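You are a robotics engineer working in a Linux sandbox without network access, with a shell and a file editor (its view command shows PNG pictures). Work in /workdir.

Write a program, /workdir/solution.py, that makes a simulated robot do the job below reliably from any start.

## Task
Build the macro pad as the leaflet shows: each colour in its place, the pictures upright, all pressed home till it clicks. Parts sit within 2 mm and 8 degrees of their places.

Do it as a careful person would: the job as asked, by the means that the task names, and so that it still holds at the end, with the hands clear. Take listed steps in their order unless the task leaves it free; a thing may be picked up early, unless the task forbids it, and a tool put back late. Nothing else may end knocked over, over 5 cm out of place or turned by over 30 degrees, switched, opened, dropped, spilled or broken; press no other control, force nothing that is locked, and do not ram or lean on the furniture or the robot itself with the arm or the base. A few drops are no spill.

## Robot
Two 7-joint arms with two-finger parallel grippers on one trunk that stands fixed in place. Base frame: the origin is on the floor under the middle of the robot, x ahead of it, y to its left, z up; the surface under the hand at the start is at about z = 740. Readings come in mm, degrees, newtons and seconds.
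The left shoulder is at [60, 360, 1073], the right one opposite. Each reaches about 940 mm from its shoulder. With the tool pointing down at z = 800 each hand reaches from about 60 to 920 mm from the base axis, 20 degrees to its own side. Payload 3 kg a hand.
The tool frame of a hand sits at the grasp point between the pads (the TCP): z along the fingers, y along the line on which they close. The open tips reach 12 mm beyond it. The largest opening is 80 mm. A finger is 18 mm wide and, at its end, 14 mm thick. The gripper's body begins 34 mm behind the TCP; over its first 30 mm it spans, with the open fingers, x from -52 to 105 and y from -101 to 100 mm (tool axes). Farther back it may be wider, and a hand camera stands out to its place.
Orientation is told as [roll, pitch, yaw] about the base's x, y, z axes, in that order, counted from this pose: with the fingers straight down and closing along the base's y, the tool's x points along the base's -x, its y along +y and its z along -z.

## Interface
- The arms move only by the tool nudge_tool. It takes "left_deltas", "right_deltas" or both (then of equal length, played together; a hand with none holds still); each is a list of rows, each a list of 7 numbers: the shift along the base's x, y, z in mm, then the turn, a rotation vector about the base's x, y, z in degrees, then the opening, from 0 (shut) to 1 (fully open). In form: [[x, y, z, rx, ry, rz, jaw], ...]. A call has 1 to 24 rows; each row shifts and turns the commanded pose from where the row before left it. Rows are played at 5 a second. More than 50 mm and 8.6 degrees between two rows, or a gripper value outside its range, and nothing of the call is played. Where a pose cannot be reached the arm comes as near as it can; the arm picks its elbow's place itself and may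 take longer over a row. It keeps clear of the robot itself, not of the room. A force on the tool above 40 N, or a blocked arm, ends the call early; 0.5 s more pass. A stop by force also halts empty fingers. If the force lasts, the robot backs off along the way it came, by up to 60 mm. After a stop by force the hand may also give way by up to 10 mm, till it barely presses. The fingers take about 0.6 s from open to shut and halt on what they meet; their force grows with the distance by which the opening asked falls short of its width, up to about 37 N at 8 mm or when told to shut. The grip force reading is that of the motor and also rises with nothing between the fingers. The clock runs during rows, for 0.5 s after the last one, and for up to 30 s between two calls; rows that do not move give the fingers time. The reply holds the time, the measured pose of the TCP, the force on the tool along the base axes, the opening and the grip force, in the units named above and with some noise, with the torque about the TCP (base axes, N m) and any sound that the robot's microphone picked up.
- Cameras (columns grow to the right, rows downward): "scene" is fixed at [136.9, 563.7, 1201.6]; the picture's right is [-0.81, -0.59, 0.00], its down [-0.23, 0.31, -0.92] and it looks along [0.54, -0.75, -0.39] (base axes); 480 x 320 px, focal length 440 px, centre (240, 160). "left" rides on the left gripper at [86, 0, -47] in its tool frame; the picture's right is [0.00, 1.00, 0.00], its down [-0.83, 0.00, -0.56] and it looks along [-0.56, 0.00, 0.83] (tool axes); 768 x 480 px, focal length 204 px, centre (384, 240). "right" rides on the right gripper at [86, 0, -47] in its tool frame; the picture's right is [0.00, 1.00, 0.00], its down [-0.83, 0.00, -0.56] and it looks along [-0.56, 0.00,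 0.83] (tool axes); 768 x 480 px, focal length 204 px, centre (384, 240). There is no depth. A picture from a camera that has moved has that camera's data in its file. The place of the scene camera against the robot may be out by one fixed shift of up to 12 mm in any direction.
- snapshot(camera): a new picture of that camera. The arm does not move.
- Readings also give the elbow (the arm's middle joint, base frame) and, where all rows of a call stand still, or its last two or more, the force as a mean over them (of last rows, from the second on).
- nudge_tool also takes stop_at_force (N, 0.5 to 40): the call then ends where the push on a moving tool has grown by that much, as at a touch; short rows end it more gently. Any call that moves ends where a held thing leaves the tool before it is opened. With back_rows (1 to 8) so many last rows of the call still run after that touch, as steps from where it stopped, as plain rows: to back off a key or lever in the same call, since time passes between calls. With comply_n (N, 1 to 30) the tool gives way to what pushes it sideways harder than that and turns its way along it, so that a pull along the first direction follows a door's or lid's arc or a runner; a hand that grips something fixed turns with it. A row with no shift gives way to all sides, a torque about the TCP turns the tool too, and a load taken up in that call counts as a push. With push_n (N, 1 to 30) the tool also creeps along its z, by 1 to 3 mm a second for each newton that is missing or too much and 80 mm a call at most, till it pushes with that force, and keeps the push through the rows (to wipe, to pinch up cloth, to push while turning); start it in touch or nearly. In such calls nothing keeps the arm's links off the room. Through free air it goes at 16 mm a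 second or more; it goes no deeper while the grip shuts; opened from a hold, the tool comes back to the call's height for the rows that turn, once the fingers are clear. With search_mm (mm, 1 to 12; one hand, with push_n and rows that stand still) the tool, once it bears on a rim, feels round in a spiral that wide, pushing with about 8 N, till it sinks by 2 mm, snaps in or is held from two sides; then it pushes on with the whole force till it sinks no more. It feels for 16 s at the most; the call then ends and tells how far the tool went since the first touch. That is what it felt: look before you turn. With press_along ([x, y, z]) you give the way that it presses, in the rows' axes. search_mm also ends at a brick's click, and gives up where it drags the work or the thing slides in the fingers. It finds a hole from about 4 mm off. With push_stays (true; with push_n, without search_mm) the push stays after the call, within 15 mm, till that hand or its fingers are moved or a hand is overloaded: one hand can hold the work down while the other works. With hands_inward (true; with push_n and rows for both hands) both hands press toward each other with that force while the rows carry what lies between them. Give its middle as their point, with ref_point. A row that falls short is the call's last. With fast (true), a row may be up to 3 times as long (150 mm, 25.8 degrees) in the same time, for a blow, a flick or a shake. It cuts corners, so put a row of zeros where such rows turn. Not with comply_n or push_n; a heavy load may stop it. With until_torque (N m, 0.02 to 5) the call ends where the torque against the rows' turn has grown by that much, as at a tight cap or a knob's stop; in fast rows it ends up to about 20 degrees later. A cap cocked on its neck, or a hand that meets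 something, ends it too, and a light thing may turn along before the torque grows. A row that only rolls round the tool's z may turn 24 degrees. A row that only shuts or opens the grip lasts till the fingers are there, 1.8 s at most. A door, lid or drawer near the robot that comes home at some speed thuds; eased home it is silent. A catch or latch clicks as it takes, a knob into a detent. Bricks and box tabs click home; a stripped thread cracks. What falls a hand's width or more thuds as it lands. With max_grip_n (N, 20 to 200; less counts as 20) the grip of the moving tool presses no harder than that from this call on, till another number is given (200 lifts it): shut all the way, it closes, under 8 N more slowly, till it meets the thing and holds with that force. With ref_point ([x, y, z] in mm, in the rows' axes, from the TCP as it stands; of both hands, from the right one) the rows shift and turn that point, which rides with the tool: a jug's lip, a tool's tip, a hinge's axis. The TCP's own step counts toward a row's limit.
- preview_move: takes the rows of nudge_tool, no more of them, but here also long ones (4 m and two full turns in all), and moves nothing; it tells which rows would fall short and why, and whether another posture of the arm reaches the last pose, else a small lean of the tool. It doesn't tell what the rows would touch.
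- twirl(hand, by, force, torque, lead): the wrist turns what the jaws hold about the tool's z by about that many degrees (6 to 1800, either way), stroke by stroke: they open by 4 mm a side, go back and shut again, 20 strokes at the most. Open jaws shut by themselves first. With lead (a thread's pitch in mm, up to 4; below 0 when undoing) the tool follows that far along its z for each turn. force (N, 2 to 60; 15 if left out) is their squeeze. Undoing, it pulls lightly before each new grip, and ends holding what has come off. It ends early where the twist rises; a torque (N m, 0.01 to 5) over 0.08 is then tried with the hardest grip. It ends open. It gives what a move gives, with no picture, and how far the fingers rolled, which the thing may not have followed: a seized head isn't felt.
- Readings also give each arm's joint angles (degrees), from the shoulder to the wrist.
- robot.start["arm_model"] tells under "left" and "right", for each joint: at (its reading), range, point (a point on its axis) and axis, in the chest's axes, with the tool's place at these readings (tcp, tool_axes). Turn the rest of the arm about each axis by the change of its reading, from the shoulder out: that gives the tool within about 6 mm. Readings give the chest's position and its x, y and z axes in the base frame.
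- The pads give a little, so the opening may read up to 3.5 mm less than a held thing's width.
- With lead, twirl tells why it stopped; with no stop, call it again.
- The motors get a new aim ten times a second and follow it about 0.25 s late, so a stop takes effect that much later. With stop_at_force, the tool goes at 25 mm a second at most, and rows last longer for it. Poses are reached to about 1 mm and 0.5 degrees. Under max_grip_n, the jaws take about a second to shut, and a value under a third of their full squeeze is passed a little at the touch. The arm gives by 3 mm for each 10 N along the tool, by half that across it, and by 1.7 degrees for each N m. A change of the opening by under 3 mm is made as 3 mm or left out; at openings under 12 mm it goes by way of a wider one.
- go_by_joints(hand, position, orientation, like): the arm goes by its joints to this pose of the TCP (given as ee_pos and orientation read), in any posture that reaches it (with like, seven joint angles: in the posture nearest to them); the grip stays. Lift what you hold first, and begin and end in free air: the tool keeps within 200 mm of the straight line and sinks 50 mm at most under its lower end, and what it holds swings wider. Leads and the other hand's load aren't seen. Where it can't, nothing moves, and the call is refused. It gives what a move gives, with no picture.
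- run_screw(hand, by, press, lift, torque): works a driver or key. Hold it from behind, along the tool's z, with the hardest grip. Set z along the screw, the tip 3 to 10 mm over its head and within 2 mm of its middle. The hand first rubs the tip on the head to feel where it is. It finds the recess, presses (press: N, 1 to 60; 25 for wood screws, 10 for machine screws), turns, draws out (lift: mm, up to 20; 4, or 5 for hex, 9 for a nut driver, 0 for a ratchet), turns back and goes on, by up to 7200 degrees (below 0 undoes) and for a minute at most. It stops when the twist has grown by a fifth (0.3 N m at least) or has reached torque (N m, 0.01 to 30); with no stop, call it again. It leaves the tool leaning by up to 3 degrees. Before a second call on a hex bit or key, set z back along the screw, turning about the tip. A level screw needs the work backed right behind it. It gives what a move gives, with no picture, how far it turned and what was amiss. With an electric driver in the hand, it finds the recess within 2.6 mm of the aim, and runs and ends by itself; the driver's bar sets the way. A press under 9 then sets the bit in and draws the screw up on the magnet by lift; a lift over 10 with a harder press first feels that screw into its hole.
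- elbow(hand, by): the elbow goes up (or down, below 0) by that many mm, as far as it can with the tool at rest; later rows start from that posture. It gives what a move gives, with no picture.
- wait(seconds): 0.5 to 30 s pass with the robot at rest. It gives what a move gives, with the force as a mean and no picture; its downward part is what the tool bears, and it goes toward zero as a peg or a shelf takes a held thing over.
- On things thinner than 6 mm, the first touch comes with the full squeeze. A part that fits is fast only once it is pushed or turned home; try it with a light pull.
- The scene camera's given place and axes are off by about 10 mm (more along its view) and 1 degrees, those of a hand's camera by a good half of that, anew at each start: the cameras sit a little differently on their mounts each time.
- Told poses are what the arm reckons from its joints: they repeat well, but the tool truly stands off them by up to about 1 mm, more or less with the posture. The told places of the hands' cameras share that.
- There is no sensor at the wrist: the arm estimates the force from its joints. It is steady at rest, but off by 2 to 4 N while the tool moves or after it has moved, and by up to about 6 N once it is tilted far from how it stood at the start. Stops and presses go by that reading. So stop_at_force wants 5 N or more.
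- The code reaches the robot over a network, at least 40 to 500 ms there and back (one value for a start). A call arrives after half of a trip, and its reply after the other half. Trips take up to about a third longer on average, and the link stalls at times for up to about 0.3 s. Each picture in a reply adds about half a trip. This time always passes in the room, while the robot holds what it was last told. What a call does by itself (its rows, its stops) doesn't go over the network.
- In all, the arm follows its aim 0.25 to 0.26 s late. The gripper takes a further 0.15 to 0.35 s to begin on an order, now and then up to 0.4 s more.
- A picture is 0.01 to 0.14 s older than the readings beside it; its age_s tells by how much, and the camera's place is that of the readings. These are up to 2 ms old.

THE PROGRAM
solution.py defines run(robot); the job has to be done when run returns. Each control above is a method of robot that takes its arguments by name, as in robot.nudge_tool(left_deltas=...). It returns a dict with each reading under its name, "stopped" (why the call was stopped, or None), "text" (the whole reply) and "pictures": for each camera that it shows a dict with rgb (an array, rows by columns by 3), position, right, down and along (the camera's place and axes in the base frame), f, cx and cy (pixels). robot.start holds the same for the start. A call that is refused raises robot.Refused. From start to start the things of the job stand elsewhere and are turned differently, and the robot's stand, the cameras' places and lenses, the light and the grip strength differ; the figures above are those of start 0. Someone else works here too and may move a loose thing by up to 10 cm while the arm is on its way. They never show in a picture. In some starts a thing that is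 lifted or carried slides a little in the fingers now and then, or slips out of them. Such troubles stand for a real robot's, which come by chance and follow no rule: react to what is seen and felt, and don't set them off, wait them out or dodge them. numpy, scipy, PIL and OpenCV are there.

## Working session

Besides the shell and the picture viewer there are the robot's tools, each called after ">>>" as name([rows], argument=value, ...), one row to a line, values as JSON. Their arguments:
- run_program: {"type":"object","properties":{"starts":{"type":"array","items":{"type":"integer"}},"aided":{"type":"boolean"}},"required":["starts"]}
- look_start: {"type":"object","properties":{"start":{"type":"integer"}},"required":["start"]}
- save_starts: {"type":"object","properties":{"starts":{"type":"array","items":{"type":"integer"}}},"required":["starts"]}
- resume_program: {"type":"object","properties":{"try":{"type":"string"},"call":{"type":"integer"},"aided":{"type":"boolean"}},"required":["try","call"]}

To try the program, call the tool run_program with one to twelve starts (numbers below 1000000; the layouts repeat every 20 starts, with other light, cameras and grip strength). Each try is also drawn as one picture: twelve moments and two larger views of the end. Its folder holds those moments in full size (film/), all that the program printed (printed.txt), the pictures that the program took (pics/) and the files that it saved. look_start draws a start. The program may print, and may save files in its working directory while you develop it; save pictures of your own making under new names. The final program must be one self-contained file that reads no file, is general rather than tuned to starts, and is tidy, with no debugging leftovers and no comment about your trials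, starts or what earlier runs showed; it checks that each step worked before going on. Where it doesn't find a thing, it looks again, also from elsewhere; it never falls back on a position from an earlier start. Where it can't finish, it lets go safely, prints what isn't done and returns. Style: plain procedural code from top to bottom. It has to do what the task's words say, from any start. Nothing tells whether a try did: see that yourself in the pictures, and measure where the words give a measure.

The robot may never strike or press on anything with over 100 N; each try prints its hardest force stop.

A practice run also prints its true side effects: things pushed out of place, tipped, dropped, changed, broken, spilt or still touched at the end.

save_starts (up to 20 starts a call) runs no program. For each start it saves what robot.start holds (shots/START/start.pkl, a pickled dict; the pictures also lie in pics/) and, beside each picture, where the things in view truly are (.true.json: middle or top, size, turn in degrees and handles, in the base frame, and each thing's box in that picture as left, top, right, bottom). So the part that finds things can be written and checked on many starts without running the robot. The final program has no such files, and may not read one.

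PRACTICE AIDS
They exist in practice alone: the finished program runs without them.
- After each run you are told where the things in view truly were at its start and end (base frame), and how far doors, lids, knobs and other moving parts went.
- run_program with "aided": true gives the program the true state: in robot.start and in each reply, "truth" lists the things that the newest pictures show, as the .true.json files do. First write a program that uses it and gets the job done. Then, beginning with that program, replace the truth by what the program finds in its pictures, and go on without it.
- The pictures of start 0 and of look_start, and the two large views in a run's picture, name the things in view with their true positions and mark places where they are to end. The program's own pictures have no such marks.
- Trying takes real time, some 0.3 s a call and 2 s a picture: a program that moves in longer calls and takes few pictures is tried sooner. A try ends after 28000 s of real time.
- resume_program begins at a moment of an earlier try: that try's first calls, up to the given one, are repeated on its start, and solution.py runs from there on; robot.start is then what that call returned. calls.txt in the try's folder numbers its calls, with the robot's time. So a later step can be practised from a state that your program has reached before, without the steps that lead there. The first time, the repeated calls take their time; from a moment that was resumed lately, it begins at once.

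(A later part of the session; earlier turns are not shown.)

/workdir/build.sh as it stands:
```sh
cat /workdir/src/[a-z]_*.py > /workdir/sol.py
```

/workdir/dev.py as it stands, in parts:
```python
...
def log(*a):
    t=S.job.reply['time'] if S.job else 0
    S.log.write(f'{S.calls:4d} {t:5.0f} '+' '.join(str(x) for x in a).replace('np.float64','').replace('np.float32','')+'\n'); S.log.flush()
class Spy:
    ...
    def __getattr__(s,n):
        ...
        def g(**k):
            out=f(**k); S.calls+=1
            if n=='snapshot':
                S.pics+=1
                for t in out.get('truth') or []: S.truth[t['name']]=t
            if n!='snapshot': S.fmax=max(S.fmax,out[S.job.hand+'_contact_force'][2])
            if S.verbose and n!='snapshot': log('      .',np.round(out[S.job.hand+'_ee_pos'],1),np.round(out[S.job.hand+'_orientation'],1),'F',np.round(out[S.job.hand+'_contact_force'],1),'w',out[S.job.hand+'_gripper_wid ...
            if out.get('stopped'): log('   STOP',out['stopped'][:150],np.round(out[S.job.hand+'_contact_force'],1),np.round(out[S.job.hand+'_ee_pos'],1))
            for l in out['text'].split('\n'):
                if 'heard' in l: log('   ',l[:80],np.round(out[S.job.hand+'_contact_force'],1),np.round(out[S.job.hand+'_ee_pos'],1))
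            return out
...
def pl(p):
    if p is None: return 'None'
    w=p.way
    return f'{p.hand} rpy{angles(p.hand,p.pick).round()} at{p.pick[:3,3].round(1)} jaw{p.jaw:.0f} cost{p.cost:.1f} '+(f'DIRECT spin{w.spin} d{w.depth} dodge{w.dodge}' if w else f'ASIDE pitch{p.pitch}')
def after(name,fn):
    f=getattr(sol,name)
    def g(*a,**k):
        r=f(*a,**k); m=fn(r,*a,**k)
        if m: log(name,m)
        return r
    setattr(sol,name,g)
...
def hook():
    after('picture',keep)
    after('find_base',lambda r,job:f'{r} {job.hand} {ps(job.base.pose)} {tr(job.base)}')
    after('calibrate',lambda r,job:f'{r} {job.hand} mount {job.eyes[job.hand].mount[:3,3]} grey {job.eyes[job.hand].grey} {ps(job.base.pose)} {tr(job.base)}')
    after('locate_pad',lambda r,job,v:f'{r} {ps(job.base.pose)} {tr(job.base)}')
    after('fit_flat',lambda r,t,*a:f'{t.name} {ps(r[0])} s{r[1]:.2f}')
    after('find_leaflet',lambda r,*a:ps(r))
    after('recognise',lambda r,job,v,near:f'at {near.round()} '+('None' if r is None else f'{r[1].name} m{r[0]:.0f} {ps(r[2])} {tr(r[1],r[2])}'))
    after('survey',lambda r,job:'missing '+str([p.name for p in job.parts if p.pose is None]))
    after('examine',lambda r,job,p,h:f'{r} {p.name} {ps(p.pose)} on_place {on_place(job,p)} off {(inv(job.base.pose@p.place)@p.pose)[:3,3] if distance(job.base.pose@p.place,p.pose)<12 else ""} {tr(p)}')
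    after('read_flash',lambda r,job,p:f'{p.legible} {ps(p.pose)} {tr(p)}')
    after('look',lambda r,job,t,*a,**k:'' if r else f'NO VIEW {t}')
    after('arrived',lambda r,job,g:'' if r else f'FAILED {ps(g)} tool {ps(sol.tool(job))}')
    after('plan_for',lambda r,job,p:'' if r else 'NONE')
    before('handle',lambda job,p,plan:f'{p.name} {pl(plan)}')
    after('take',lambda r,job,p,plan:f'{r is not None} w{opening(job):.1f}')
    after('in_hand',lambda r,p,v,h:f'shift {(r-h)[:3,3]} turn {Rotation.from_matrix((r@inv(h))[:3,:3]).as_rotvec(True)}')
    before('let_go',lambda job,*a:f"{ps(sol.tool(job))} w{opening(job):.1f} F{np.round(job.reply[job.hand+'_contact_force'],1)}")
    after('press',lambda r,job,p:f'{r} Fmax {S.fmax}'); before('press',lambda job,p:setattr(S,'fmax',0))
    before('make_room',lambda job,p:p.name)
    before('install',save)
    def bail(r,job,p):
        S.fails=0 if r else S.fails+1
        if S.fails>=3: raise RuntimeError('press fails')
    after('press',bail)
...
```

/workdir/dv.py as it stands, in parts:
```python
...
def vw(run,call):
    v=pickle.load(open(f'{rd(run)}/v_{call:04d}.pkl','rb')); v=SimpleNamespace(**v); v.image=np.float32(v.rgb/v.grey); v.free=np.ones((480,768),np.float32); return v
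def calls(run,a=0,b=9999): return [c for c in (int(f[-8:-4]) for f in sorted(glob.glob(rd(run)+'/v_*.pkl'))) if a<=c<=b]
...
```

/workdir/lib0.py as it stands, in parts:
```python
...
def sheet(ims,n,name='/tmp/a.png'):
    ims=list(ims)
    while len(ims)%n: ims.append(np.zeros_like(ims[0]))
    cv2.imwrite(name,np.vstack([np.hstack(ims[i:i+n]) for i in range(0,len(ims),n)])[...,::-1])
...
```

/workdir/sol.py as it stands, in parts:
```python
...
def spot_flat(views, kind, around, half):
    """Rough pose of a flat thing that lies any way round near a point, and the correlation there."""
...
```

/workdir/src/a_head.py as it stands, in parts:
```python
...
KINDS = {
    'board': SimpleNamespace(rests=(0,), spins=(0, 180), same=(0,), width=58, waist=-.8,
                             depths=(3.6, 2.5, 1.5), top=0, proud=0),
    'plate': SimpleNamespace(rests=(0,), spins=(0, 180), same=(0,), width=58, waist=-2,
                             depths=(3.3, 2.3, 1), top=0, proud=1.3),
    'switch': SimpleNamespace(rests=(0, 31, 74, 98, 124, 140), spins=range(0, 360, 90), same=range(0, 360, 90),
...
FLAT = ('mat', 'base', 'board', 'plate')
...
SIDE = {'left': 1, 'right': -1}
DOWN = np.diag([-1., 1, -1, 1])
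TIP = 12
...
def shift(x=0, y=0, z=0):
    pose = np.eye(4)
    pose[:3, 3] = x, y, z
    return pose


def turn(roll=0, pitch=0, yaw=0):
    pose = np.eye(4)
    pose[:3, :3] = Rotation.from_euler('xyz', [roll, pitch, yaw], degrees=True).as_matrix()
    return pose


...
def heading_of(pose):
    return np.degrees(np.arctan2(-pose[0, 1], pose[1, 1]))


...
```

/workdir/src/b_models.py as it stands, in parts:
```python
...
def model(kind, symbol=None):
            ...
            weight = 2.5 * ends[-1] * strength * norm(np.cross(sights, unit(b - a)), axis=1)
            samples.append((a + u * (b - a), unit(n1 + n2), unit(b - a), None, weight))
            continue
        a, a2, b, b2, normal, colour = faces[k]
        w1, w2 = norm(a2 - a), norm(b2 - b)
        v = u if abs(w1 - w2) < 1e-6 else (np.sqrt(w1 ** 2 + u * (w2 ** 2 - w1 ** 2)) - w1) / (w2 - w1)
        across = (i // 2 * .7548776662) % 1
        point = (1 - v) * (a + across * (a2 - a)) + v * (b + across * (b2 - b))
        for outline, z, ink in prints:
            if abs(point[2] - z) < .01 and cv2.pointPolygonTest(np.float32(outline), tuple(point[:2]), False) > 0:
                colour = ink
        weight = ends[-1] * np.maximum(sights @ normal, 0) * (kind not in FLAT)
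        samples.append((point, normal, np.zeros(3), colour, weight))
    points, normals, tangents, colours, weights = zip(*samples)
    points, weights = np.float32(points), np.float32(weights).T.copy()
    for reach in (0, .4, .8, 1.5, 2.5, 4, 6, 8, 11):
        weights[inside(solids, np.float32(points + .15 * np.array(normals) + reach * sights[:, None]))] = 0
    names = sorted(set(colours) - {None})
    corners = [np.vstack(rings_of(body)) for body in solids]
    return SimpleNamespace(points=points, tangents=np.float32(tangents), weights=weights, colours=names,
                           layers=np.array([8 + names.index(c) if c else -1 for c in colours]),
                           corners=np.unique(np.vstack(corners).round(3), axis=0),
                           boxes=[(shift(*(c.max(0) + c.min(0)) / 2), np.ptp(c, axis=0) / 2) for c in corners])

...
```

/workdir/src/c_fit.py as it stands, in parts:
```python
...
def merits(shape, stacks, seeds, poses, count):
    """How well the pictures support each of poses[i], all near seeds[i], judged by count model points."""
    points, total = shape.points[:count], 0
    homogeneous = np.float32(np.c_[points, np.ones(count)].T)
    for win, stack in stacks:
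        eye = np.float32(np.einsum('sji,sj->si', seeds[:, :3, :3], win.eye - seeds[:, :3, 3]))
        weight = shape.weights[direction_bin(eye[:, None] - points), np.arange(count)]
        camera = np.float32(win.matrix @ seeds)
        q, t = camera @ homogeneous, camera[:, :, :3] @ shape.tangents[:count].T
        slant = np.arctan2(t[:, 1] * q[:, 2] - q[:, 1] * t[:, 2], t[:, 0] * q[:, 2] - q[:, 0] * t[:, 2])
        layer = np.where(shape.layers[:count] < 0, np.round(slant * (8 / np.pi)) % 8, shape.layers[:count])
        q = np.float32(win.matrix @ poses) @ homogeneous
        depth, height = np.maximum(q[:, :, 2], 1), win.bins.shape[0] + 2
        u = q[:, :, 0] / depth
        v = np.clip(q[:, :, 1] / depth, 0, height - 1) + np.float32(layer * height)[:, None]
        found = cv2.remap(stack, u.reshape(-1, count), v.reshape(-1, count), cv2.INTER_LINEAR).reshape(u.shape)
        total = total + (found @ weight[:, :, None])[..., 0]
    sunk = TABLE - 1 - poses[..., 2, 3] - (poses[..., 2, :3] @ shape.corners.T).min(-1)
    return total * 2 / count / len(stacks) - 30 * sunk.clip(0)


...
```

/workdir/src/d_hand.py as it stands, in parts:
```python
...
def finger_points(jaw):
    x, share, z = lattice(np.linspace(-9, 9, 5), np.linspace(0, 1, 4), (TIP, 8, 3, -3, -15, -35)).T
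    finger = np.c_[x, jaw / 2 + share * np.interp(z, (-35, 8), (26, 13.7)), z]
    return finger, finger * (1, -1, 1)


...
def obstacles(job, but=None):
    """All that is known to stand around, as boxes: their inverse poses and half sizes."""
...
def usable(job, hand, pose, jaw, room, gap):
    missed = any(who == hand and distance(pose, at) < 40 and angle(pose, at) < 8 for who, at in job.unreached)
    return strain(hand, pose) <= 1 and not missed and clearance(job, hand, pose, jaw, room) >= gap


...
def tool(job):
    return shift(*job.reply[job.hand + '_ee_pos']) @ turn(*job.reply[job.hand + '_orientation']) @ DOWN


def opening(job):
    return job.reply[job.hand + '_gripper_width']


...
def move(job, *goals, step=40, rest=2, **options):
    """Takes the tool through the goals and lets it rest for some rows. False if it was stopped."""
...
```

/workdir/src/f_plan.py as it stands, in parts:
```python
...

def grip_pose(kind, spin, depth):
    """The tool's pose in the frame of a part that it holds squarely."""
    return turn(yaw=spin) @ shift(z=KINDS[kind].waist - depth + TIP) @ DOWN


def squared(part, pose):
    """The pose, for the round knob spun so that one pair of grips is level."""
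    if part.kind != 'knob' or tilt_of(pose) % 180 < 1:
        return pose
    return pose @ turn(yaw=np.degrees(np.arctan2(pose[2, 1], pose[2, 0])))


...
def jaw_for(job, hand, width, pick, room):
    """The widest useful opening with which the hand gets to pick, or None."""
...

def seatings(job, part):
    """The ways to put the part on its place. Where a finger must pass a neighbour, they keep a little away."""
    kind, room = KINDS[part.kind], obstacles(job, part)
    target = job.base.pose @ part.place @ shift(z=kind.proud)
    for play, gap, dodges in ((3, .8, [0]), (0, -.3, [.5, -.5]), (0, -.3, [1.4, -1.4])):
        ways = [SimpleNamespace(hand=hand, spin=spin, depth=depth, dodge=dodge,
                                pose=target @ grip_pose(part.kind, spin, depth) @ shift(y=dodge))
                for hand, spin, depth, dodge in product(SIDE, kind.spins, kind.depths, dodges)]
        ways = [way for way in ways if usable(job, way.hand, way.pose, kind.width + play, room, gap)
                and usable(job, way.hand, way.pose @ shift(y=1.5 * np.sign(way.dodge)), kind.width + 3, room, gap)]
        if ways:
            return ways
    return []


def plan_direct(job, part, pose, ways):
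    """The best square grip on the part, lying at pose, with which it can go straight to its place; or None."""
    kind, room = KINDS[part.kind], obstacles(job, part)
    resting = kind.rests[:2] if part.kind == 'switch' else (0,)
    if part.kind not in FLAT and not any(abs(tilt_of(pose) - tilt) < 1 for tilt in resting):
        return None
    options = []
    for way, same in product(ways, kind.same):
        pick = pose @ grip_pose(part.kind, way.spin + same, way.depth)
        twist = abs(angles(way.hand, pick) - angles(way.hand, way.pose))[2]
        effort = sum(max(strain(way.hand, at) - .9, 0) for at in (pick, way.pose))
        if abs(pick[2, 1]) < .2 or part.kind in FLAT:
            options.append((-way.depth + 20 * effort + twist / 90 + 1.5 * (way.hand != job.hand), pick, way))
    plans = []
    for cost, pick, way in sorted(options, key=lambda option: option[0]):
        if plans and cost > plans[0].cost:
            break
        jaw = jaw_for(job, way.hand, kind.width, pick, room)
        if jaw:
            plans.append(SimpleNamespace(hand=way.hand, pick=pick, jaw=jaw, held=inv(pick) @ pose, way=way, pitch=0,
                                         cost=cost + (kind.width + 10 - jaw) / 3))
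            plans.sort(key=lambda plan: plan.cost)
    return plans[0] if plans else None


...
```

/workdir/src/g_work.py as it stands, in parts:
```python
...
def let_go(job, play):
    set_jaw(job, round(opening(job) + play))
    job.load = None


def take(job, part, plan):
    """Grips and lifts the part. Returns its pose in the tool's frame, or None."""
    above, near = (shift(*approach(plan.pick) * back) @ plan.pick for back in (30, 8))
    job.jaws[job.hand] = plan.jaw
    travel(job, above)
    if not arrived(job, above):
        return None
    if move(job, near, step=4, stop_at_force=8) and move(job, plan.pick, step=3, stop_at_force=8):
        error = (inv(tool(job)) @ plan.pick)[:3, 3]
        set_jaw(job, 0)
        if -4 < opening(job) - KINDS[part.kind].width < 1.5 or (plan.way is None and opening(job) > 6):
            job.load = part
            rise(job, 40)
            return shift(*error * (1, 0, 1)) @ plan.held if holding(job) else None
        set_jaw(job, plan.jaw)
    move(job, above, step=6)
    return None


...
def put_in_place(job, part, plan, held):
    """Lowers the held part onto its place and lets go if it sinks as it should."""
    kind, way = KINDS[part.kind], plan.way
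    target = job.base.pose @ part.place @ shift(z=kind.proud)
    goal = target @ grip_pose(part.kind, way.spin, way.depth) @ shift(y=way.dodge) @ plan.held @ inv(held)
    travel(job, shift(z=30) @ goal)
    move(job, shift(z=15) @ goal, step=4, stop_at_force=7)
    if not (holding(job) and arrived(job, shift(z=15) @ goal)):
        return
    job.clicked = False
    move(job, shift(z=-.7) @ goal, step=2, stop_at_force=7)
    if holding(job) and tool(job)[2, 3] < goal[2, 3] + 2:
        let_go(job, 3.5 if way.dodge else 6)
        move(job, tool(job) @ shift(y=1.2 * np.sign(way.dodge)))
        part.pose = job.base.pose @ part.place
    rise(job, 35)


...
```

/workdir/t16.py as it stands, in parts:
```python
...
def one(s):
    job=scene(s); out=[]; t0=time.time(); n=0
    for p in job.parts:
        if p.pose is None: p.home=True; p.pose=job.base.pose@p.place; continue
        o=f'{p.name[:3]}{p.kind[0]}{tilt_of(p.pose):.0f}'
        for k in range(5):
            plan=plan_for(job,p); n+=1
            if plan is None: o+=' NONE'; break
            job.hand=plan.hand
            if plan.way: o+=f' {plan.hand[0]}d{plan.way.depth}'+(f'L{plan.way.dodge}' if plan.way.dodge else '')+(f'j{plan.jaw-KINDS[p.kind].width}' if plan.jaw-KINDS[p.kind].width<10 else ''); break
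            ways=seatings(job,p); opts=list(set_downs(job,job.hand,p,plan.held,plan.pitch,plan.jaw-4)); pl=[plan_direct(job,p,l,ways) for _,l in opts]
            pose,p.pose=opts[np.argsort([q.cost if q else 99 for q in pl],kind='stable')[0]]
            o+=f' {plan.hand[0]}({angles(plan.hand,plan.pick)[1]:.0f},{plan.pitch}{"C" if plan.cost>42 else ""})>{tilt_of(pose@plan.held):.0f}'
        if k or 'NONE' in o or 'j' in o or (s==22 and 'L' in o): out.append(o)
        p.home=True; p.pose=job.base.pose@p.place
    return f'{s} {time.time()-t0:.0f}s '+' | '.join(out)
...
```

```bash
cd /workdir && python3 - <<'E'
import re
def sub(p,*pairs):
    s=open(p).read()
    for a,b in zip(pairs[::2],pairs[1::2]):
        assert a in s,(p,a)
        s=s.replace(a,b)
    open(p,'w').write(s)
open('ed.py','w').write('''def sub(p,*pairs):
    s=open(p).read()
    for a,b in zip(pairs[::2],pairs[1::2]):
        assert a in s,(p,a)
        s=s.replace(a,b)
    open(p,'w').write(s)
def cut(p,a,b,new):
    s=open(p).read(); i=s.index(a); j=s.index(b,i+1) if b else len(s)
    open(p,'w').write(s[:i]+new+s[j:])
''')
from ed import *
cut('src/a_head.py',"PLAN = ","KNOB_AT","""PLAN = [((-16, 15), 'yellow', 'teal', 'camera'), ((-16, -15), 'white', 'pink', 'heart'),
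        ((-46, 15), 'red', 'orange', 'play'), ((14, 15), 'blue', 'white', 'bell'),
        ((-46, -15), 'green', 'red', 'microphone'), ((14, -15), 'purple', 'black', 'flash')]
""")
sub('src/a_head.py',"depths=(3.6, 2.5, 1.5)","depths=(2.3, 1.5)")
sub('src/b_models.py',"""        for outline, z, ink in prints:
            if abs(point[2] - z) < .01 and cv2.pointPolygonTest(np.float32(outline), tuple(point[:2]), False) > 0:
                colour = ink
        weight = ends[-1] * np.maximum(sights @ normal, 0) * (kind not in FLAT)
""","""        weight = ends[-1] * np.maximum(sights @ normal, 0) * (kind not in FLAT)
        for outline, z, ink in prints:
            if abs(point[2] - z) < .01 and cv2.pointPolygonTest(np.float32(outline), tuple(point[:2]), False) > 0:
                colour, weight = ink, 3 * weight
""")
sub('src/c_fit.py',"    return total * 2 / count / len(stacks) - 30 * sunk.clip(0)","    overturned = np.clip(.5 - poses[..., 2, 2], 0, None)\n    return total * 2 / count / len(stacks) - 30 * sunk.clip(0) - 35 * overturned")
sub('src/d_hand.py',"(26, 13.7)","(26, 14.3)")
cut('src/f_plan.py',"def grip_pose","def squared",'''def grip_pose(kind, spin, depth, slide):
    """The tool's pose in the frame of an upright part that it holds."""
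    return turn(yaw=spin) @ shift(slide, 0, KINDS[kind].waist - depth + TIP) @ DOWN


''')
cut('src/f_plan.py',"def seatings","def plan_direct",'''def seatings(job, part):
    """The ways to hold the part on its place: by two faces or, where neighbours bar that, by two corners."""
    kind, room = KINDS[part.kind], obstacles(job, part)
    target = job.base.pose @ part.place @ shift(z=kind.proud)
    for twist, width, slides in ((0, kind.width, [0]), (45, 1.38 * kind.width, [-4, 4])):
        ways = [SimpleNamespace(hand=hand, spin=spin + twist, depth=depth, slide=slide, width=width,
                                pose=target @ grip_pose(part.kind, spin + twist, depth, slide))
                for hand, spin, depth, slide in product(SIDE, kind.spins, kind.depths, slides)]
        ways = [way for way in ways if usable(job, way.hand, way.pose, width + 5, room, .8)]
        if ways or part.kind in FLAT:
            return ways
    return []


''')
sub('src/f_plan.py',"grip_pose(part.kind, way.spin + same, way.depth)","grip_pose(part.kind, way.spin + same, way.depth, way.slide)",
"jaw_for(job, way.hand, kind.width, pick, room)","jaw_for(job, way.hand, way.width, pick, room)","(kind.width + 10 - jaw) / 3","(way.width + 10 - jaw) / 3")
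sub('src/g_work.py',"if -4 < opening(job) - KINDS[part.kind].width < 1.5 or (plan.way is None and opening(job) > 6):","if abs(opening(job) + 1 - plan.way.width) < 3 if plan.way else opening(job) > 6:",
"grip_pose(part.kind, way.spin, way.depth) @ shift(y=way.dodge) @","grip_pose(part.kind, way.spin, way.depth, way.slide) @",
"""        let_go(job, 3.5 if way.dodge else 6)
        move(job, tool(job) @ shift(y=1.2 * np.sign(way.dodge)))
""","""        let_go(job, 5.5)
""")
sub('dev.py',"dodge{w.dodge}","s{w.slide}","log('   STOP',out['stopped'][:150]","log('   STOP',out['stopped'][:18]+out['stopped'][30:90].replace('the force on the tool changed by as much as was asked','touch')",
"    after('in_hand'","    after('set_jaw',lambda r,job,w:f'{opening(job)}' if w==0 and opening(job)>1 else '')\n    after('in_hand'")
sub('t16.py',"(f'L{plan.way.dodge}' if plan.way.dodge else '')","(f'L{plan.way.slide}' if plan.way.slide else '')","if plan.jaw-KINDS[p.kind].width<10","if plan.jaw-plan.way.width<9.9","j{plan.jaw-KINDS[p.kind].width}","j{plan.jaw-plan.way.width:.0f}")
E
sh build.sh
cat > L <<'E'
#!/usr/bin/env python3
# L [run] [from] [to] : compact log ; env V=1 full
import sys,glob,re,os
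d=sorted(glob.glob('/workdir/runs/'+(sys.argv[1] if len(sys.argv)>1 else '')+'*'))[-1]
a,b=(int(sys.argv[2]) if len(sys.argv)>2 else 0),(int(sys.argv[3]) if len(sys.argv)>3 else 9999)
V=int(os.environ.get('V',0)); out=[]
for l in open(d+'/log.txt'):
    l=l.rstrip(); m=re.match(r' *(\d+) +\d+ ',l)
    if not m: out.append('\n'+l[:150]); continue
    c=int(m[1]); t=re.sub(r' +',' ',l[m.end():]).replace('[ ','[').replace(' ]',']').strip()
    if not a<=c<=b: continue
    if V>1 or (V and not t.startswith(('fit_flat','recognise'))): out.append(f'\n{c} {t[:200]}'); continue
    if t.startswith('install'): out.append(f'\n{c} '+t.split('==== ')[1].split(' (')[0][:12]+':')
    elif t.startswith('examine'):
        e=re.search(r'err \[(.*?)\] yaw (\S+) tilt (\d+)',t); tl=re.search(r' t(\d+) on_place (\w+) off (\[.*?\])?',t)
        s='E' if 'examine True' in t else f'E-FAIL@{c}'
        if tl[1]!='0': s+=f't{tl[1]}'
        if tl[3]: s+=('+' if tl[2]=='True' else f'-@{c}')+tl[3]
        if e and (max(abs(float(x)) for x in e[1].split()[:2])>1.3 or abs(int(e[3])-int(tl[1]))>4): s+=f' ERR@{c}[{e[1]}]t{e[3]}'
        out.append(' '+s)
    elif t.startswith('handle'):
        r=re.search(r'(left|right) rpy\[(.*?)\]',t); q=[round(float(x)) for x in r[2].split()]
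        out.append(f' {r[1][0].upper()}'+(f'({q[0]},{q[1]})' if q[0] or q[1] else '')+(' d'+t.split(' d')[-1].replace(' s0','') if 'DIRECT' in t else ' ASIDE'+t.split('pitch')[-1]))
    elif t.startswith('set_jaw'): out.append(' w'+t.split()[1])
    elif t.startswith('take False'): out.append(f' TAKE-FAIL@{c}')
    elif t.startswith('press'): out.append(' P'+t.split()[-1].split('.')[0]+('' if 'True' in t else f'-FAIL@{c}'))
    elif t.startswith('STOP'): out.append(f' STOP@{c}'+('' if 'touch' in t else '!!'+t[5:90]))
    elif t.startswith('heard'): out.append('' if 'snap' in t else f' {t[:20]}@{c}')
    elif t.startswith(('fit_flat','recognise','take True','in_hand','let_go','locate_pad True','find_base True','calibrate True','.')): pass
    elif t.startswith('read_flash'): out.append(' flash '+t.split()[1])
    elif t.startswith('find_leaflet'): pass
    else: out.append(f' {t[:110]}@{c}')
print(d.split('/')[-1],''.join(out))
E
./L 019 0 720; python3 t16.py
```

```text
019_start14 
137 circuit boar: E L dodge0 STOP@156!!stopped in row 1 (left hand): the force on the tool passed its limit at 40 N (the rea E+[-0.4 0.6 0.2] P11
172 switch plate: E L dodge0 E+[-0.3 0.1 0.9] P19
210 red switch: E L dodge0 E+[0. 0.1 1.3] P11
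244 green switch: E R dodge0 TAKE-FAIL@255 E R dodge0 E+[-0. -0.4 0.1] P11
290 blue switch: E R dodge0 E+[-0.4 -0.1 0.2] P9
324 purple switc: E R dodge0 E+[0.1 0.1 0.3] P9
358 yellow switc: E R dodge0 E+[-0. -0. 0.8] P9
392 white switch: E R dodge0.5 STOP@409!!stopped in row 9 (right hand): the force on the tool changed by as much as was asked; E+[0. -0.4 1.2] P9
426 orange play : E R dodge0 E+[-0.3 0.5 0.3] P14
462 red micropho: E R dodge0 E+[-0. -0.1 0.1] P14
499 white bell k: Et180 ERR@503[-0.1 -0.3 -2.8]t0 R(0,-18) ASIDE48 Et180 R(0,-18) ASIDE48 Et112 R(0,-12) ASIDE9 Et92 R(0,-24) ASIDE42 E R dodge0 E+[-0.1 0.5 0.6] P15
602 black flash : E flash True E R ASIDE0 E R dodge0 E+[-0.2 0.3 -0.] P14
670 teal camera : E R dodge0 E+[-0.2 0. 0.5] P17
706 pink heart k: E R ASIDE0
22 3s yels0 r(24,24C)>0 rd2.3 | blus74 r(36,-30)>8 rd2.3 | gres0 rd2.3L-4 | purs0 r(-6,-6)>0 r(0,0)>0 r(0,0)>0 r(0,0)>0 r(0,0)>0 | whic0 rd1j4 | redc0 r(0,0)>0 rd1L4 | blac0 r(0,0)>0 r(0,0)>0 r(0,0)>0 r(0,0)>0 r(0,0)>0 | volk85 l(-12,-12)>85 l(48,-30)>7 rd4
23 3s reds98 r(-18,48)>32 ld2.3 | purs0 l(0,0)>0 l(0,0)>0 l(0,0)>0 l(0,0)>0 l(0,0)>0 | teac0 ld1j7 | orac0 l(0,0)>0 ld1 | redc0 r(0,0)>0 rd1L-4 | blac0 r(0,0)>0 r(0,0)>0 r(0,0)>0 r(0,0)>0 r(0,0)>0 | volk0 r(-12,-12)>0 rd4
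24 3s yels140 r(6,-27)>107 r(36,-30)>32 rd2.3 | purs0 r(0,0)>0 r(0,0)>0 r(0,0)>0 r(0,0)>0 r(0,0)>0 | orac0 r(0,0C)>0 rd1 | blac0 r(0,0C)>0 r(0,0)>0 r(0,0)>0 r(0,0)>0 r(0,0)>0
25 2s purs98 r(-18,48C)>41 r(0,-21)>0 r(0,0)>0 r(0,0)>0 r(0,0)>0 | teac0 rd1j4 | blac0 r(0,0)>0 r(0,0)>0 r(0,0)>0 r(0,0)>0 r(0,0)>0
26 3s yels98 r(0,-24)>74 r(42,-30)>2 rd2.3 | whis31 rd1j7 | reds0 r(-6,-6)>0 rd2.3 | purs0 r(0,0)>0 r(0,0)>0 r(0,0)>0 r(0,0)>0 r(0,0)>0 | orac0 r(0,0)>0 rd1 | whic0 r(0,0)>0 rd1 | blac0 r(0,0)>0 r(0,0)>0 r(0,0)>0 r(0,0)>0 r(0,0)>0 | volk0 r(-6,-6)>0 rd4
27 2s purs31 r(6,-24)>1 r(0,0)>0 r(0,0)>0 r(0,0)>0 r(0,0)>0 | whic180 r(42,-27)>111 r(6,-15)>91 r(48,-27)>17 rd1 | blac0 r(0,0)>0 r(0,0)>0 r(0,0)>0 r(0,0)>0 r(0,0)>0
28 2s blus98 r(-18,48)>32 rd2.3 | purs0 l(0,0)>0 l(0,0)>0 l(0,0)>0 l(0,0)>0 l(0,0)>0 | pinc0 l(0,0)>0 ld1 | blac0 r(0,0)>0 r(0,0)>0 r(0,0)>0 r(0,0)>0 r(0,0)>0
29 2s purs0 r(0,0)>0 r(0,0)>0 r(0,0)>0 r(0,0)>0 r(0,0)>0 | teac33 r(0,-27)>3 rd1 | pinc19 r(0,15C)>10 rd1 | redc38 r(36,-3C)>2 rd1L4 | blac42 r(30,-12)>1 r(0,0)>0 r(0,0)>0 r(0,0)>0 r(0,0)>0
30 2s purs0 r(-6,-6)>0 r(0,0)>0 r(0,0)>0 r(0,0)>0 r(0,0)>0 | pinc0 r(0,0)>0 rd1 | redc0 r(0,0)>0 rd1L-4 | blac0 r(0,0)>0 r(-0,0)>0 r(0,0)>0 r(0,0)>0 r(0,0)>0
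31 1s reds98 l(-18,48)>32 ld2.3 | purs0 r(-6,-6)>0 r(0,0)>0 r(0,0)>0 r(0,0)>0 r(0,0)>0 | whic0 ld1j4 | blac0 l(0,0)>0 l(0,0)>0 l(0,0)>0 l(0,0)>0 l(0,0)>0
32 4s yels98 l(30,48)>80 l(-24,48)>2 ld2.3 | reds124 l(-24,48)>52 ld2.3 | gres0 r(-18,-18)>0 ld2.3L-4 | purs0 r(-18,-18)>0 r(0,0)>0 r(0,0)>0 r(0,0)>0 r(0,0)>0 | pinc0 rd0j7 | orac42 r(30,-12)>0 ld1 | blac0 l(0,0C)>0 l(0,0)>0 l(0,0)>0 l(0,0)>0 l(0,0)>0 | volk0 r(-6,-6)>0 rd4
33 3s purs0 r(-12,-12)>0 r(0,0)>0 r(0,0)>0 r(0,0)>0 r(0,0)>0 | teac38 r(0,36)>0 rd1 | blac0 r(0,0)>0 r(0,0)>0 r(0,0)>0 r(0,0)>0 r(0,0)>0 | volk0 r(18,18)>0 rd4
34 2s purs0 r(0,0)>0 r(0,0)>0 r(0,0)>0 r(0,0)>0 r(0,0)>0 | redc0 r(0,0)>0 rd1L4 | blac0 r(0,0C)>0 r(0,0)>0 r(0,0)>0 r(0,0)>0 r(0,0)>0
35 3s yels0 l(-12,-12)>0 ld2.3 | reds74 l(-24,48)>2 ld2.3 | blus98 l(-18,48)>32 ld2.3 | purs0 l(0,0)>0 l(0,0)>0 l(0,0)>0 l(0,0)>0 l(0,0)>0 | teac0 l(0,0)>0 ld1 | pinc0 r(0,0C)>0 rd1 | blac0 r(0,0)>0 r(0,0)>0 r(0,0)>0 r(0,0)>0 r(0,0)>0
36 4s yels0 l(0,0C)>0 ld2.3 | purs0 r(0,0)>0 r(0,0)>0 r(0,0)>0 r(0,0)>0 r(0,0)>0 | orac28 r(30,0C)>7 rd1 | whic44 r(36,-6C)>9 rd1 | blac0 r(0,0)>0 r(0,0)>0 r(0,0)>0 r(0,0)>0 r(0,0)>0 | volk85 l(0,0)>85 l(48,-30)>7 ld4
37 3s gres140 l(-24,42)>74 l(-24,48)>2 ld2.3L-4 | purs0 l(-18,-18)>0 l(0,0)>0 l(0,0)>0 l(0,0)>0 l(0,0)>0 | teac0 r(0,0C)>0 rd1 | whic0 r(0,0)>0 rd1 | blac0 r(0,0)>0 r(0,0)>0 r(0,0)>0 r(0,0)>0 r(0,0)>0
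38 3s purs0 r(12,12)>0 r(0,0)>0 r(0,0)>0 r(0,0)>0 r(0,0)>0 | orac0 r(0,0)>0 rd1 | redc22 r(-24,-3C)>1 rd1L-4 | blac19 r(0,9C)>10 r(0,0)>0 r(0,0)>0 r(0,0)>0 r(0,0)>0
39 3s purs0 r(0,0)>0 r(0,0)>0 r(0,0)>0 r(0,0)>0 r(0,0)>0 | whic0 r(0,0C)>0 rd1 | redc0 r(0,0)>0 rd1L-4 | blac28 r(0,24)>1 r(0,0)>0 r(0,0)>0 r(0,0)>0 r(0,0)>0 | volk85 r(0,0)>85 r(48,-30)>7 rd4
40 4s yels0 l(24,24)>0 ld2.3 | whis140 r(-24,48C)>101 r(-6,48)>44 rd2.3 | gres98 r(-24,42)>32 r(-6,24)>1 rd2.3L4 | purs0 r(0,0)>0 r(0,0)>0 r(0,0)>0 r(0,0)>0 r(0,0)>0 | pinc28 l(-24,3C)>1 ld1 | whic0 r(0,0)>0 rd1 | blac0 r(0,0)>0 r(0,0)>0 r(0,0)>0 r(0,0)>0 r(0,0)>0
41 4s gres0 r(0,0)>0 rd2.3L-4 | purs98 r(-18,48C)>42 r(0,-21)>0 r(0,0)>0 r(0,0)>0 r(0,0)>0 | whic0 r(0,0)>0 rd1 | redc28 NONE | blac0 r(0,0)>0 r(0,0)>0 r(0,0)>0 r(0,0)>0 r(0,0)>0 | volk0 r(-18,-18)>0 rd4
```

```bash
cd /workdir && python3 - <<'E'
from ed import *
cut('src/a_head.py',"PLAN = ","KNOB_AT","""PLAN = [((14, 15), 'blue', 'white', 'bell'), ((14, -15), 'purple', 'black', 'flash'),
        ((-16, 15), 'yellow', 'teal', 'camera'), ((-16, -15), 'white', 'pink', 'heart'),
        ((-46, 15), 'red', 'orange', 'play'), ((-46, -15), 'green', 'red', 'microphone')]
""")
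sub('t16.py',"if k or 'NONE' in o or 'j' in o or","if k>2 or 'NONE' in o or 'j' in o or")
E
sh build.sh; python3 t16.py
```

```text
22 2s whis0 rd2.3L4 | gres0 rd2.3L-4 | pinc0 rd1L-4 | redc0 r(0,0)>0 rd1L4
23 2s 
24 2s 
25 1s 
26 2s 
27 1s whic180 r(42,-27)>111 r(6,-15)>91 r(48,-27)>17 rd1
28 1s 
29 1s 
30 2s 
31 0s 
32 4s 
33 2s 
34 1s 
35 1s 
36 3s blac0 rd0j4 | pinc0 rd0L-4j4
37 2s 
38 2s 
39 2s 
40 2s whis140 r(-24,48C)>101 r(-6,48)>44 r(-6,24)>1 rd2.3L4
41 4s blac0 rd0j4 | redc28 NONE
```

>>> run_program(starts=[42,47], aided=true)

```text
start 42: the program ran to its end; ended at 58 s after 30 calls; force stops 0; side effects: none; picture: runs/020_start42/film.png
truly, at the start (base frame, mm): circuit board middle [653.0, 115.0, 775.0], turned -90.0 degrees; switch plate middle [751.0, 115.0, 761.0], turned -90.0 degrees; volume knob middle [831.0, 133.0, 751.0], turned 94.0 degrees; red switch middle [681.0, -204.0, 757.0], turned -34.0 degrees; orange play keycap middle [601.0, -169.0, 753.0], turned 111.0 degrees; yellow switch middle [834.0, -36.0, 749.0], turned 46.0 degrees; teal camera keycap middle [598.0, 101.0, 753.0], turned -26.0 degrees; blue switch middle [645.0, -188.0, 757.0], turned 13.0 degrees; white bell keycap middle [643.0, -316.0, 753.0], turned -76.0 degrees; green switch middle [688.0, -326.0, 757.0], turned 129.0 degrees; red microphone keycap middle [764.0, -343.0, 753.0], turned -49.0 degrees; white switch middle [602.0, -83.0, 757.0], turned -36.0 degrees; pink heart keycap middle [612.0, -48.0, 753.0], turned -1.0 degrees; purple switch middle [847.0, -217.0, 749.0], turned 13.0 degrees; black flash keycap middle [601.0, -310.0, 753.0], turned 26.0 degrees; macro pad base middle [680.0, -80.0, 760.0], turned -90.0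 degrees
truly, at the end (base frame, mm): circuit board middle [653.0, 115.0, 775.0], turned -90.0 degrees; switch plate middle [751.0, 115.0, 761.0], turned -90.0 degrees; volume knob middle [831.0, 133.0, 751.0], turned 94.0 degrees; red switch middle [681.0, -204.0, 757.0], turned -34.0 degrees; orange play keycap middle [601.0, -169.0, 753.0], turned 111.0 degrees; yellow switch middle [834.0, -36.0, 749.0], turned 46.0 degrees; teal camera keycap middle [598.0, 101.0, 753.0], turned -26.0 degrees; blue switch middle [645.0, -188.0, 757.0], turned 13.0 degrees; white bell keycap middle [643.0, -316.0, 753.0], turned -76.0 degrees; green switch middle [688.0, -326.0, 757.0], turned 129.0 degrees; red microphone keycap middle [764.0, -343.0, 753.0], turned -49.0 degrees; white switch middle [602.0, -83.0, 757.0], turned -36.0 degrees; pink heart keycap middle [612.0, -48.0, 753.0], turned -1.0 degrees; purple switch middle [847.0, -217.0, 749.0], turned 13.0 degrees; black flash keycap middle [601.0, -310.0, 753.0], turned 26.0 degrees
Not done: circuit board, switch plate, blue switch, purple switch, yellow switch, white switch, red switch, green switch, white bell keycap, black flash keycap, teal camera keycap, pink heart keycap, orange play keycap, red microphone keycap, volume knob

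start 47: the program ran to its end; ended at 1476 s after 914 calls; force stops 0; side effects: none; picture: runs/020_start47/film.png
truly, at the start (base frame, mm): circuit board middle [553.0, 115.0, 775.0], turned -90.0 degrees; switch plate middle [651.0, 115.0, 761.0], turned -90.0 degrees; volume knob middle [710.0, -234.0, 756.0], turned -99.0 degrees; red switch middle [485.0, -193.0, 749.0], turned -10.0 degrees; orange play keycap middle [529.0, -267.0, 753.0], turned 116.0 degrees; yellow switch middle [748.0, -187.0, 749.0], turned 24.0 degrees; teal camera keycap middle [475.0, -295.0, 745.0], turned 174.0 degrees; blue switch middle [706.0, -336.0, 757.0], turned 102.0 degrees; white bell keycap middle [470.0, -118.0, 745.0], turned -4.0 degrees; green switch middle [563.0, -337.0, 757.0], turned 9.0 degrees; red microphone keycap middle [598.0, 40.0, 753.0], turned 87.0 degrees; white switch middle [745.0, -329.0, 749.0], turned -166.0 degrees; pink heart keycap middle [496.0, 63.0, 753.0], turned 2.0 degrees; purple switch middle [675.0, -183.0, 756.0], turned 106.0 degrees; black flash keycap middle [484.0, -84.0, 745.0], turned -81.0 degrees; macro pad base middle [580.0, -80.0, 760.0], turned -90.0 degrees
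truly, at the end (base frame, mm): circuit board middle [581.0, -80.0, 777.0], turned -90.0 degrees; switch plate middle [581.0, -80.0, 768.0], turned -90.0 degrees; volume knob middle [712.0, -233.0, 756.0], turned -99.0 degrees; red switch middle [490.0, -188.0, 749.0], turned 0.0 degrees; orange play keycap middle [531.0, -267.0, 753.0], turned 116.0 degrees; yellow switch middle [596.0, -64.0, 772.0], turned -90.0 degrees; teal camera keycap middle [475.0, -295.0, 745.0], turned 174.0 degrees; blue switch middle [596.0, -94.0, 772.0], turned 90.0 degrees; white bell keycap middle [468.0, -121.0, 745.0], turned -12.0 degrees; green switch middle [566.0, -337.0, 757.0], turned 9.0 degrees; red microphone keycap middle [599.0, 40.0, 753.0], turned 88.0 degrees; white switch middle [566.0, -64.0, 772.0], turned -90.0 degrees; pink heart keycap middle [497.0, 63.0, 753.0], turned 3.0 degrees; purple switch middle [566.0, -94.0, 772.0], turned -180.0 degrees; black flash keycap middle [485.0, -103.0, 745.0], turned -95.0 degrees; teal t-shirt middle [630.0, 670.0, 742.0], its own corners (two of the hem, then the upper outer ends) [[263.0, 919.0, 742.0], [263.0, 421.0, 742.0], [812.0, 308.0, 741.0], [811.0, 1033.0, 741.0]], the middle of its top edge [943.0, 670.0, 742.0], 100% lying open
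Not done: red switch, green switch, white bell keycap, black flash keycap, teal camera keycap, pink heart keycap, orange play keycap, red microphone keycap, volume knob
```

```bash
cd /workdir && for d in $(ls runs | tail -2); do ./L $d; done
```

```text
020_start42  find_base False right None@11 find_base False right None@20 find_base False right None@29 END cpu 16 real 39@30
020_start47  survey missing []@146
146 circuit boar: E R d2.3 w56.7 E+[-0. 0.4 -1.8] P14
181 switch plate: E R d3.3 w57.9 E+[-0.2 -0.3 -0.4] P24
219 blue switch: E R d2.3 w14.4 E+[-0.2 0.3 -0.5] P9
252 purple switc: Et31 R(0,31) d2.3 w14.4 E+[-0.2 0. 0.3] P12
285 yellow switc: E R d1 w14.4 TAKE-FAIL@296 w3.0 STOP@341!!stopped in row 22 : the held thing left the tool; the commanded pose is now th [0.1 0 survey missing ['yellow switch']@381 survey missing []@433 Et124 R(0,48) ASIDE-27 w14.7 Et74 L(0,-24) ASIDE48 w14.7 E L d2.3 w14.4 E+[0.2 0. 1.1] P9
502 white switch: E R ASIDE0 w14.4 STOP@514!!stopped in row 15 : the held thing left the tool; the commanded pose is now th [1. 0. survey missing []@554 Et140 L(0,-6) ASIDE48 w14.7 Et98 L(0,-18) ASIDE48 w14.7 Et31 L(0,-6) ASIDE24 w14.4 Et31 L(0,-12) ASIDE18 w14.7 E ERR@623[0.6 -1.4 -0.1]t0 L d2.3 s-4 w20.4 STOP@630!!stopped in row 3 (the held thing left the tool; the commanded pose is now the [-3.2 0 survey missing ['black flash keycap']@707 Et124 L(0,-24) ASIDE48 w14.7 Et74 ERR@728[-0.2 -2. -0.7]t74 L(0,-24) ASIDE48 w14.7 E L d2.3 s-4 w20.4 E+[0.1 -0.3 1.] P8
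773 red switch: E L d0 w3.0 TAKE-FAIL@783 E L d0 w3.0 TAKE-FAIL@793 E L d0 w3.0 TAKE-FAIL@803 E L d0 w3.0 TAKE-FAIL@813 E L d0 w3.0 TAKE-FAIL@823 E L d0 w3.0 TAKE-FAIL@833 E L d0 w3.0 TAKE-FAIL@843 E L d0 w3.0 TAKE-FAIL@853 E L d0 w3.0 TAKE-FAIL@863 E L d0 w3.0 TAKE-FAIL@873 E L d0 w3.0 TAKE-FAIL@883 E L d0 w3.0 TAKE-FAIL@893 E L d0 w3.0 TAKE-FAIL@903 E L d0 w3.0 TAKE-FAIL@913 END cpu 147 real 861@914
```

```bash
cd /workdir && V=1 ./L 020_start47 0 50; V=1 ./L 020_start47 285 345;  V=1 ./L 020_start47 502 516; V=1 ./L 020_start47 620 632; V=1 ./L 020_start47 773 794; python3 - <<'E'
from dv import *
ims=[]
for c in calls('020_start42')[:4]:
    v=vw('020_start42',c); T,f=spot_flat([v],'base',(640,0,760),330); print(T[:3,3],heading_of(T),f); ims.append(cv2.resize(v.rgb,(640,400)))
sheet(ims[:2],2)
E
```

```text
020_start47 
5 find_base True right [583. -76. 760.] h-90.0 t0 | err [3. 4. 0.] yaw -90.0 tilt 0
25 calibrate True right mount [-2.4 -2.5 -8.] grey [116.6 119.6 112.2] [579.6 -80.1 760.] h-90.0 t0 | err [-0.4 -0.1 0.] yaw -90.0 tilt 0
47 calibrate True left mount [1.4 -2.1 1.9] grey [113.6 120. 113.9] [579.9 -80.8 760.] h-90.0 t0 | err [-0.1 -0.8 0.] yaw -90.0 tilt 0
020_start47 
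285 press True Fmax 12.0
285 install ==== yellow switch (cpu 66, pics 91)
290 examine True yellow switch [747.7 -188.2 748.] h23.5 t0 on_place False off | err [-0.3 -1.2 -1.] yaw 24.0 tilt 0
290 handle yellow switch right rpy[0. -0. 23.] at[747.7 -188.2 760.5] jaw25 cost-0.3 DIRECT spin180 d1 s0
294 set_jaw 14.4
296 take False w3.0
297 set_jaw 3.0
341 STOP stopped in row 22 : the held thing left the tool; the commanded pose is now th [0.1 0.3 0.2] [429.5 -203.4 806.4]
020_start47 
502 press True Fmax 9.0
502 install ==== white switch (cpu 100, pics 159)
507 examine True white switch [744.6 -329.5 748.] h14.2 t0 on_place False off | err [-0.4 -0.5 -1.] yaw -166.0 tilt 0
507 handle white switch right rpy[0. 0. 14.] at[744.6 -329.5 757.5] jaw25 cost-2.4 ASIDE pitch0
511 set_jaw 14.4
513 take True w14.4
514 STOP stopped in row 15 : the held thing left the tool; the commanded pose is now th [1. 0.5 0.8] [430.6 -0.8 832.2]
020_start47 
623 examine True white switch [429.6 -1.4 748.9] h2.0 t0 on_place False off | err [0.6 -1.4 -0.1] yaw -89.0 tilt 0
623 handle white switch left rpy[-0. -0. -43.] at[426.6 1.3 760.1] jaw31 cost-2.3 DIRECT spin45 d2.3 s-4
627 set_jaw 20.4
629 take True w20.4
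630 STOP stopped in row 3 (the held thing left the tool; the commanded pose is now the [-3.2 0. -0.7] [442. -12.1 831.7]
020_start47 
773 press True Fmax 8.7
773 install ==== red switch (cpu 135, pics 231)
777 examine True red switch [484.8 -193.7 748.3] h-9.4 t0 on_place False off | err [-0.2 -0.7 -0.7] yaw -10.0 tilt 0
777 handle red switch left rpy[0. 0. -99.] at[484.8 -193.7 761.8] jaw25 cost0.1 DIRECT spin0 d0 s0
781 set_jaw 3.0
783 take False w24.9
787 examine True red switch [485.3 -194.2 748.2] h-9.4 t0 on_place False off | err [-0.7 -1.2 -0.8] yaw -9.0 tilt 0
787 handle red switch left rpy[-0. 0. -99.] at[485.3 -194.2 761.7] jaw25 cost0.1 DIRECT spin0 d0 s0
791 set_jaw 3.0
793 take False w24.9
[683.9 -92.2 760. ] -88.00000000000003 0.5352055430412292
[682.  -82.1 760. ] -77.49999999999999 0.492350310087204
[ 690.  -102.1  760. ] -92.00000000000001 0.5164527893066406
[701. -92. 760.] -89.50000000000001 0.49654683470726013
```

View /tmp/a.png

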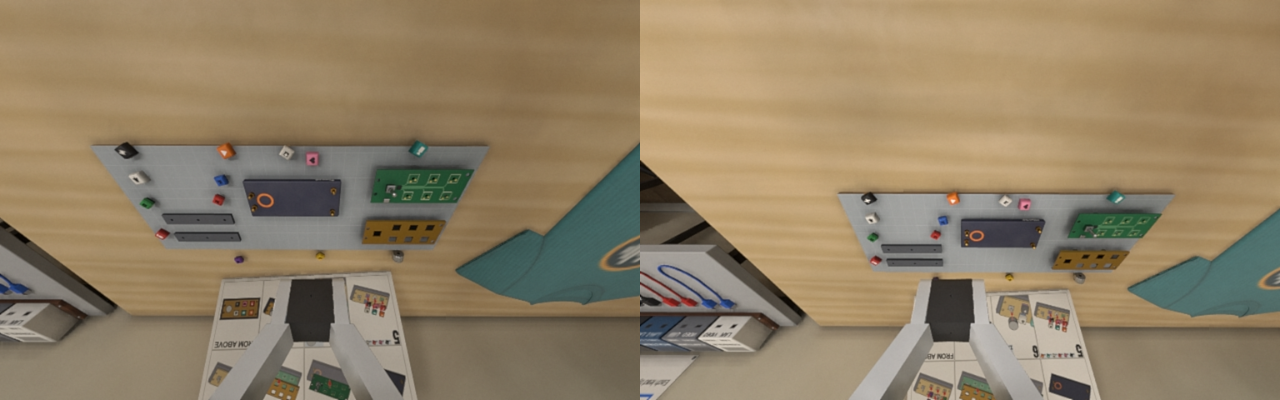

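```bash
cd /workdir && V=2 ./L 020_start47 385 447 | grep -v fit_flat | cut -c1-150; V=2 ./L 020_start47 515 560 | grep -v fit_flat| cut -c1-150; V=2 ./L 020_start47 631 712 | grep -v fit_flat| cut -c1-150;  grep -n "nudge\|snap" runs/020_start47/calls.txt | sed -n '628,636p'
```

```text
020_start47 
414 recognise at [483. -329. 753.] None
418 recognise at [413. -189. 753.] yellow switch m346 [411.1 -190.1 747.] h-70.5 t124 | err [0.1 -1.1 -1.] yaw -70.0 tilt 124
422 recognise at [809. 4. 753.] None
429 recognise at [675. 88. 753.] None
433 recognise at [784. 298. 753.] None
433 survey missing []
437 examine True yellow switch [410.9 -189.6 747.] h-71.7 t124 on_place False off | err [-0.1 -0.6 -1.] yaw -70.0 tilt 124
439 handle yellow switch right rpy[0. 48. -72.] at[413.1 -196. 756.5] jaw25 cost21.1 ASIDE pitch-27
443 set_jaw 14.7
445 take True w14.7
020_start47 
546 recognise at [752. 300. 753.] None
550 recognise at [782. 298. 753.] None
554 recognise at [473. -33. 753.] white switch m428 [473.8 -33.9 747.5] h-13.8 t140 | err [-0.2 -0.9 -0.5] yaw -103.0 tilt 140
554 survey missing []
558 examine True white switch [473.6 -33.7 747.2] h-14.1 t140 on_place False off | err [-0.4 -0.7 -0.8] yaw -103.0 tilt 140
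558 handle white switch left rpy[-0. -6. -194.] at[475.5 -34.1 755.7] jaw25 cost23.2 ASIDE pitch48
020_start47 
666 recognise at [387. -87. 753.] white switch m466 [387.4 -88.7 747.1] h-45.2 t124 | err [0.4 -1.7 -0.9] yaw -45.0 tilt 124
673 recognise at [782. 298. 753.] None
677 recognise at [754. 300. 753.] None
681 recognise at [807. 6. 753.] None
685 recognise at [507. 205. 753.] None
692 recognise at [487. -157. 753.] None
699 recognise at [555. 148. 753.] None
703 recognise at [651. 86. 753.] None
707 recognise at [553. 86. 753.] None
707 survey missing ['black flash keycap']
711 examine True white switch [386.8 -88.1 747.4] h-46.2 t124 on_place False off | err [-0.2 -1.1 -0.6] yaw -45.0 tilt 124
711 handle white switch left rpy[0. -24. -226.] at[390.8 -92.2 756.6] jaw25 cost16.8 ASIDE pitch48
628:628 1023.9 s nudge_tool
629:629 1025.7 s nudge_tool
630:630 1026.7 s nudge_tool
631:631 1026.7 s snapshot
632:632 1029.1 s nudge_tool
633:633 1029.2 s snapshot
634:634 1030.2 s nudge_tool
635:635 1035.5 s nudge_tool
636:636 1035.6 s snapshot
```

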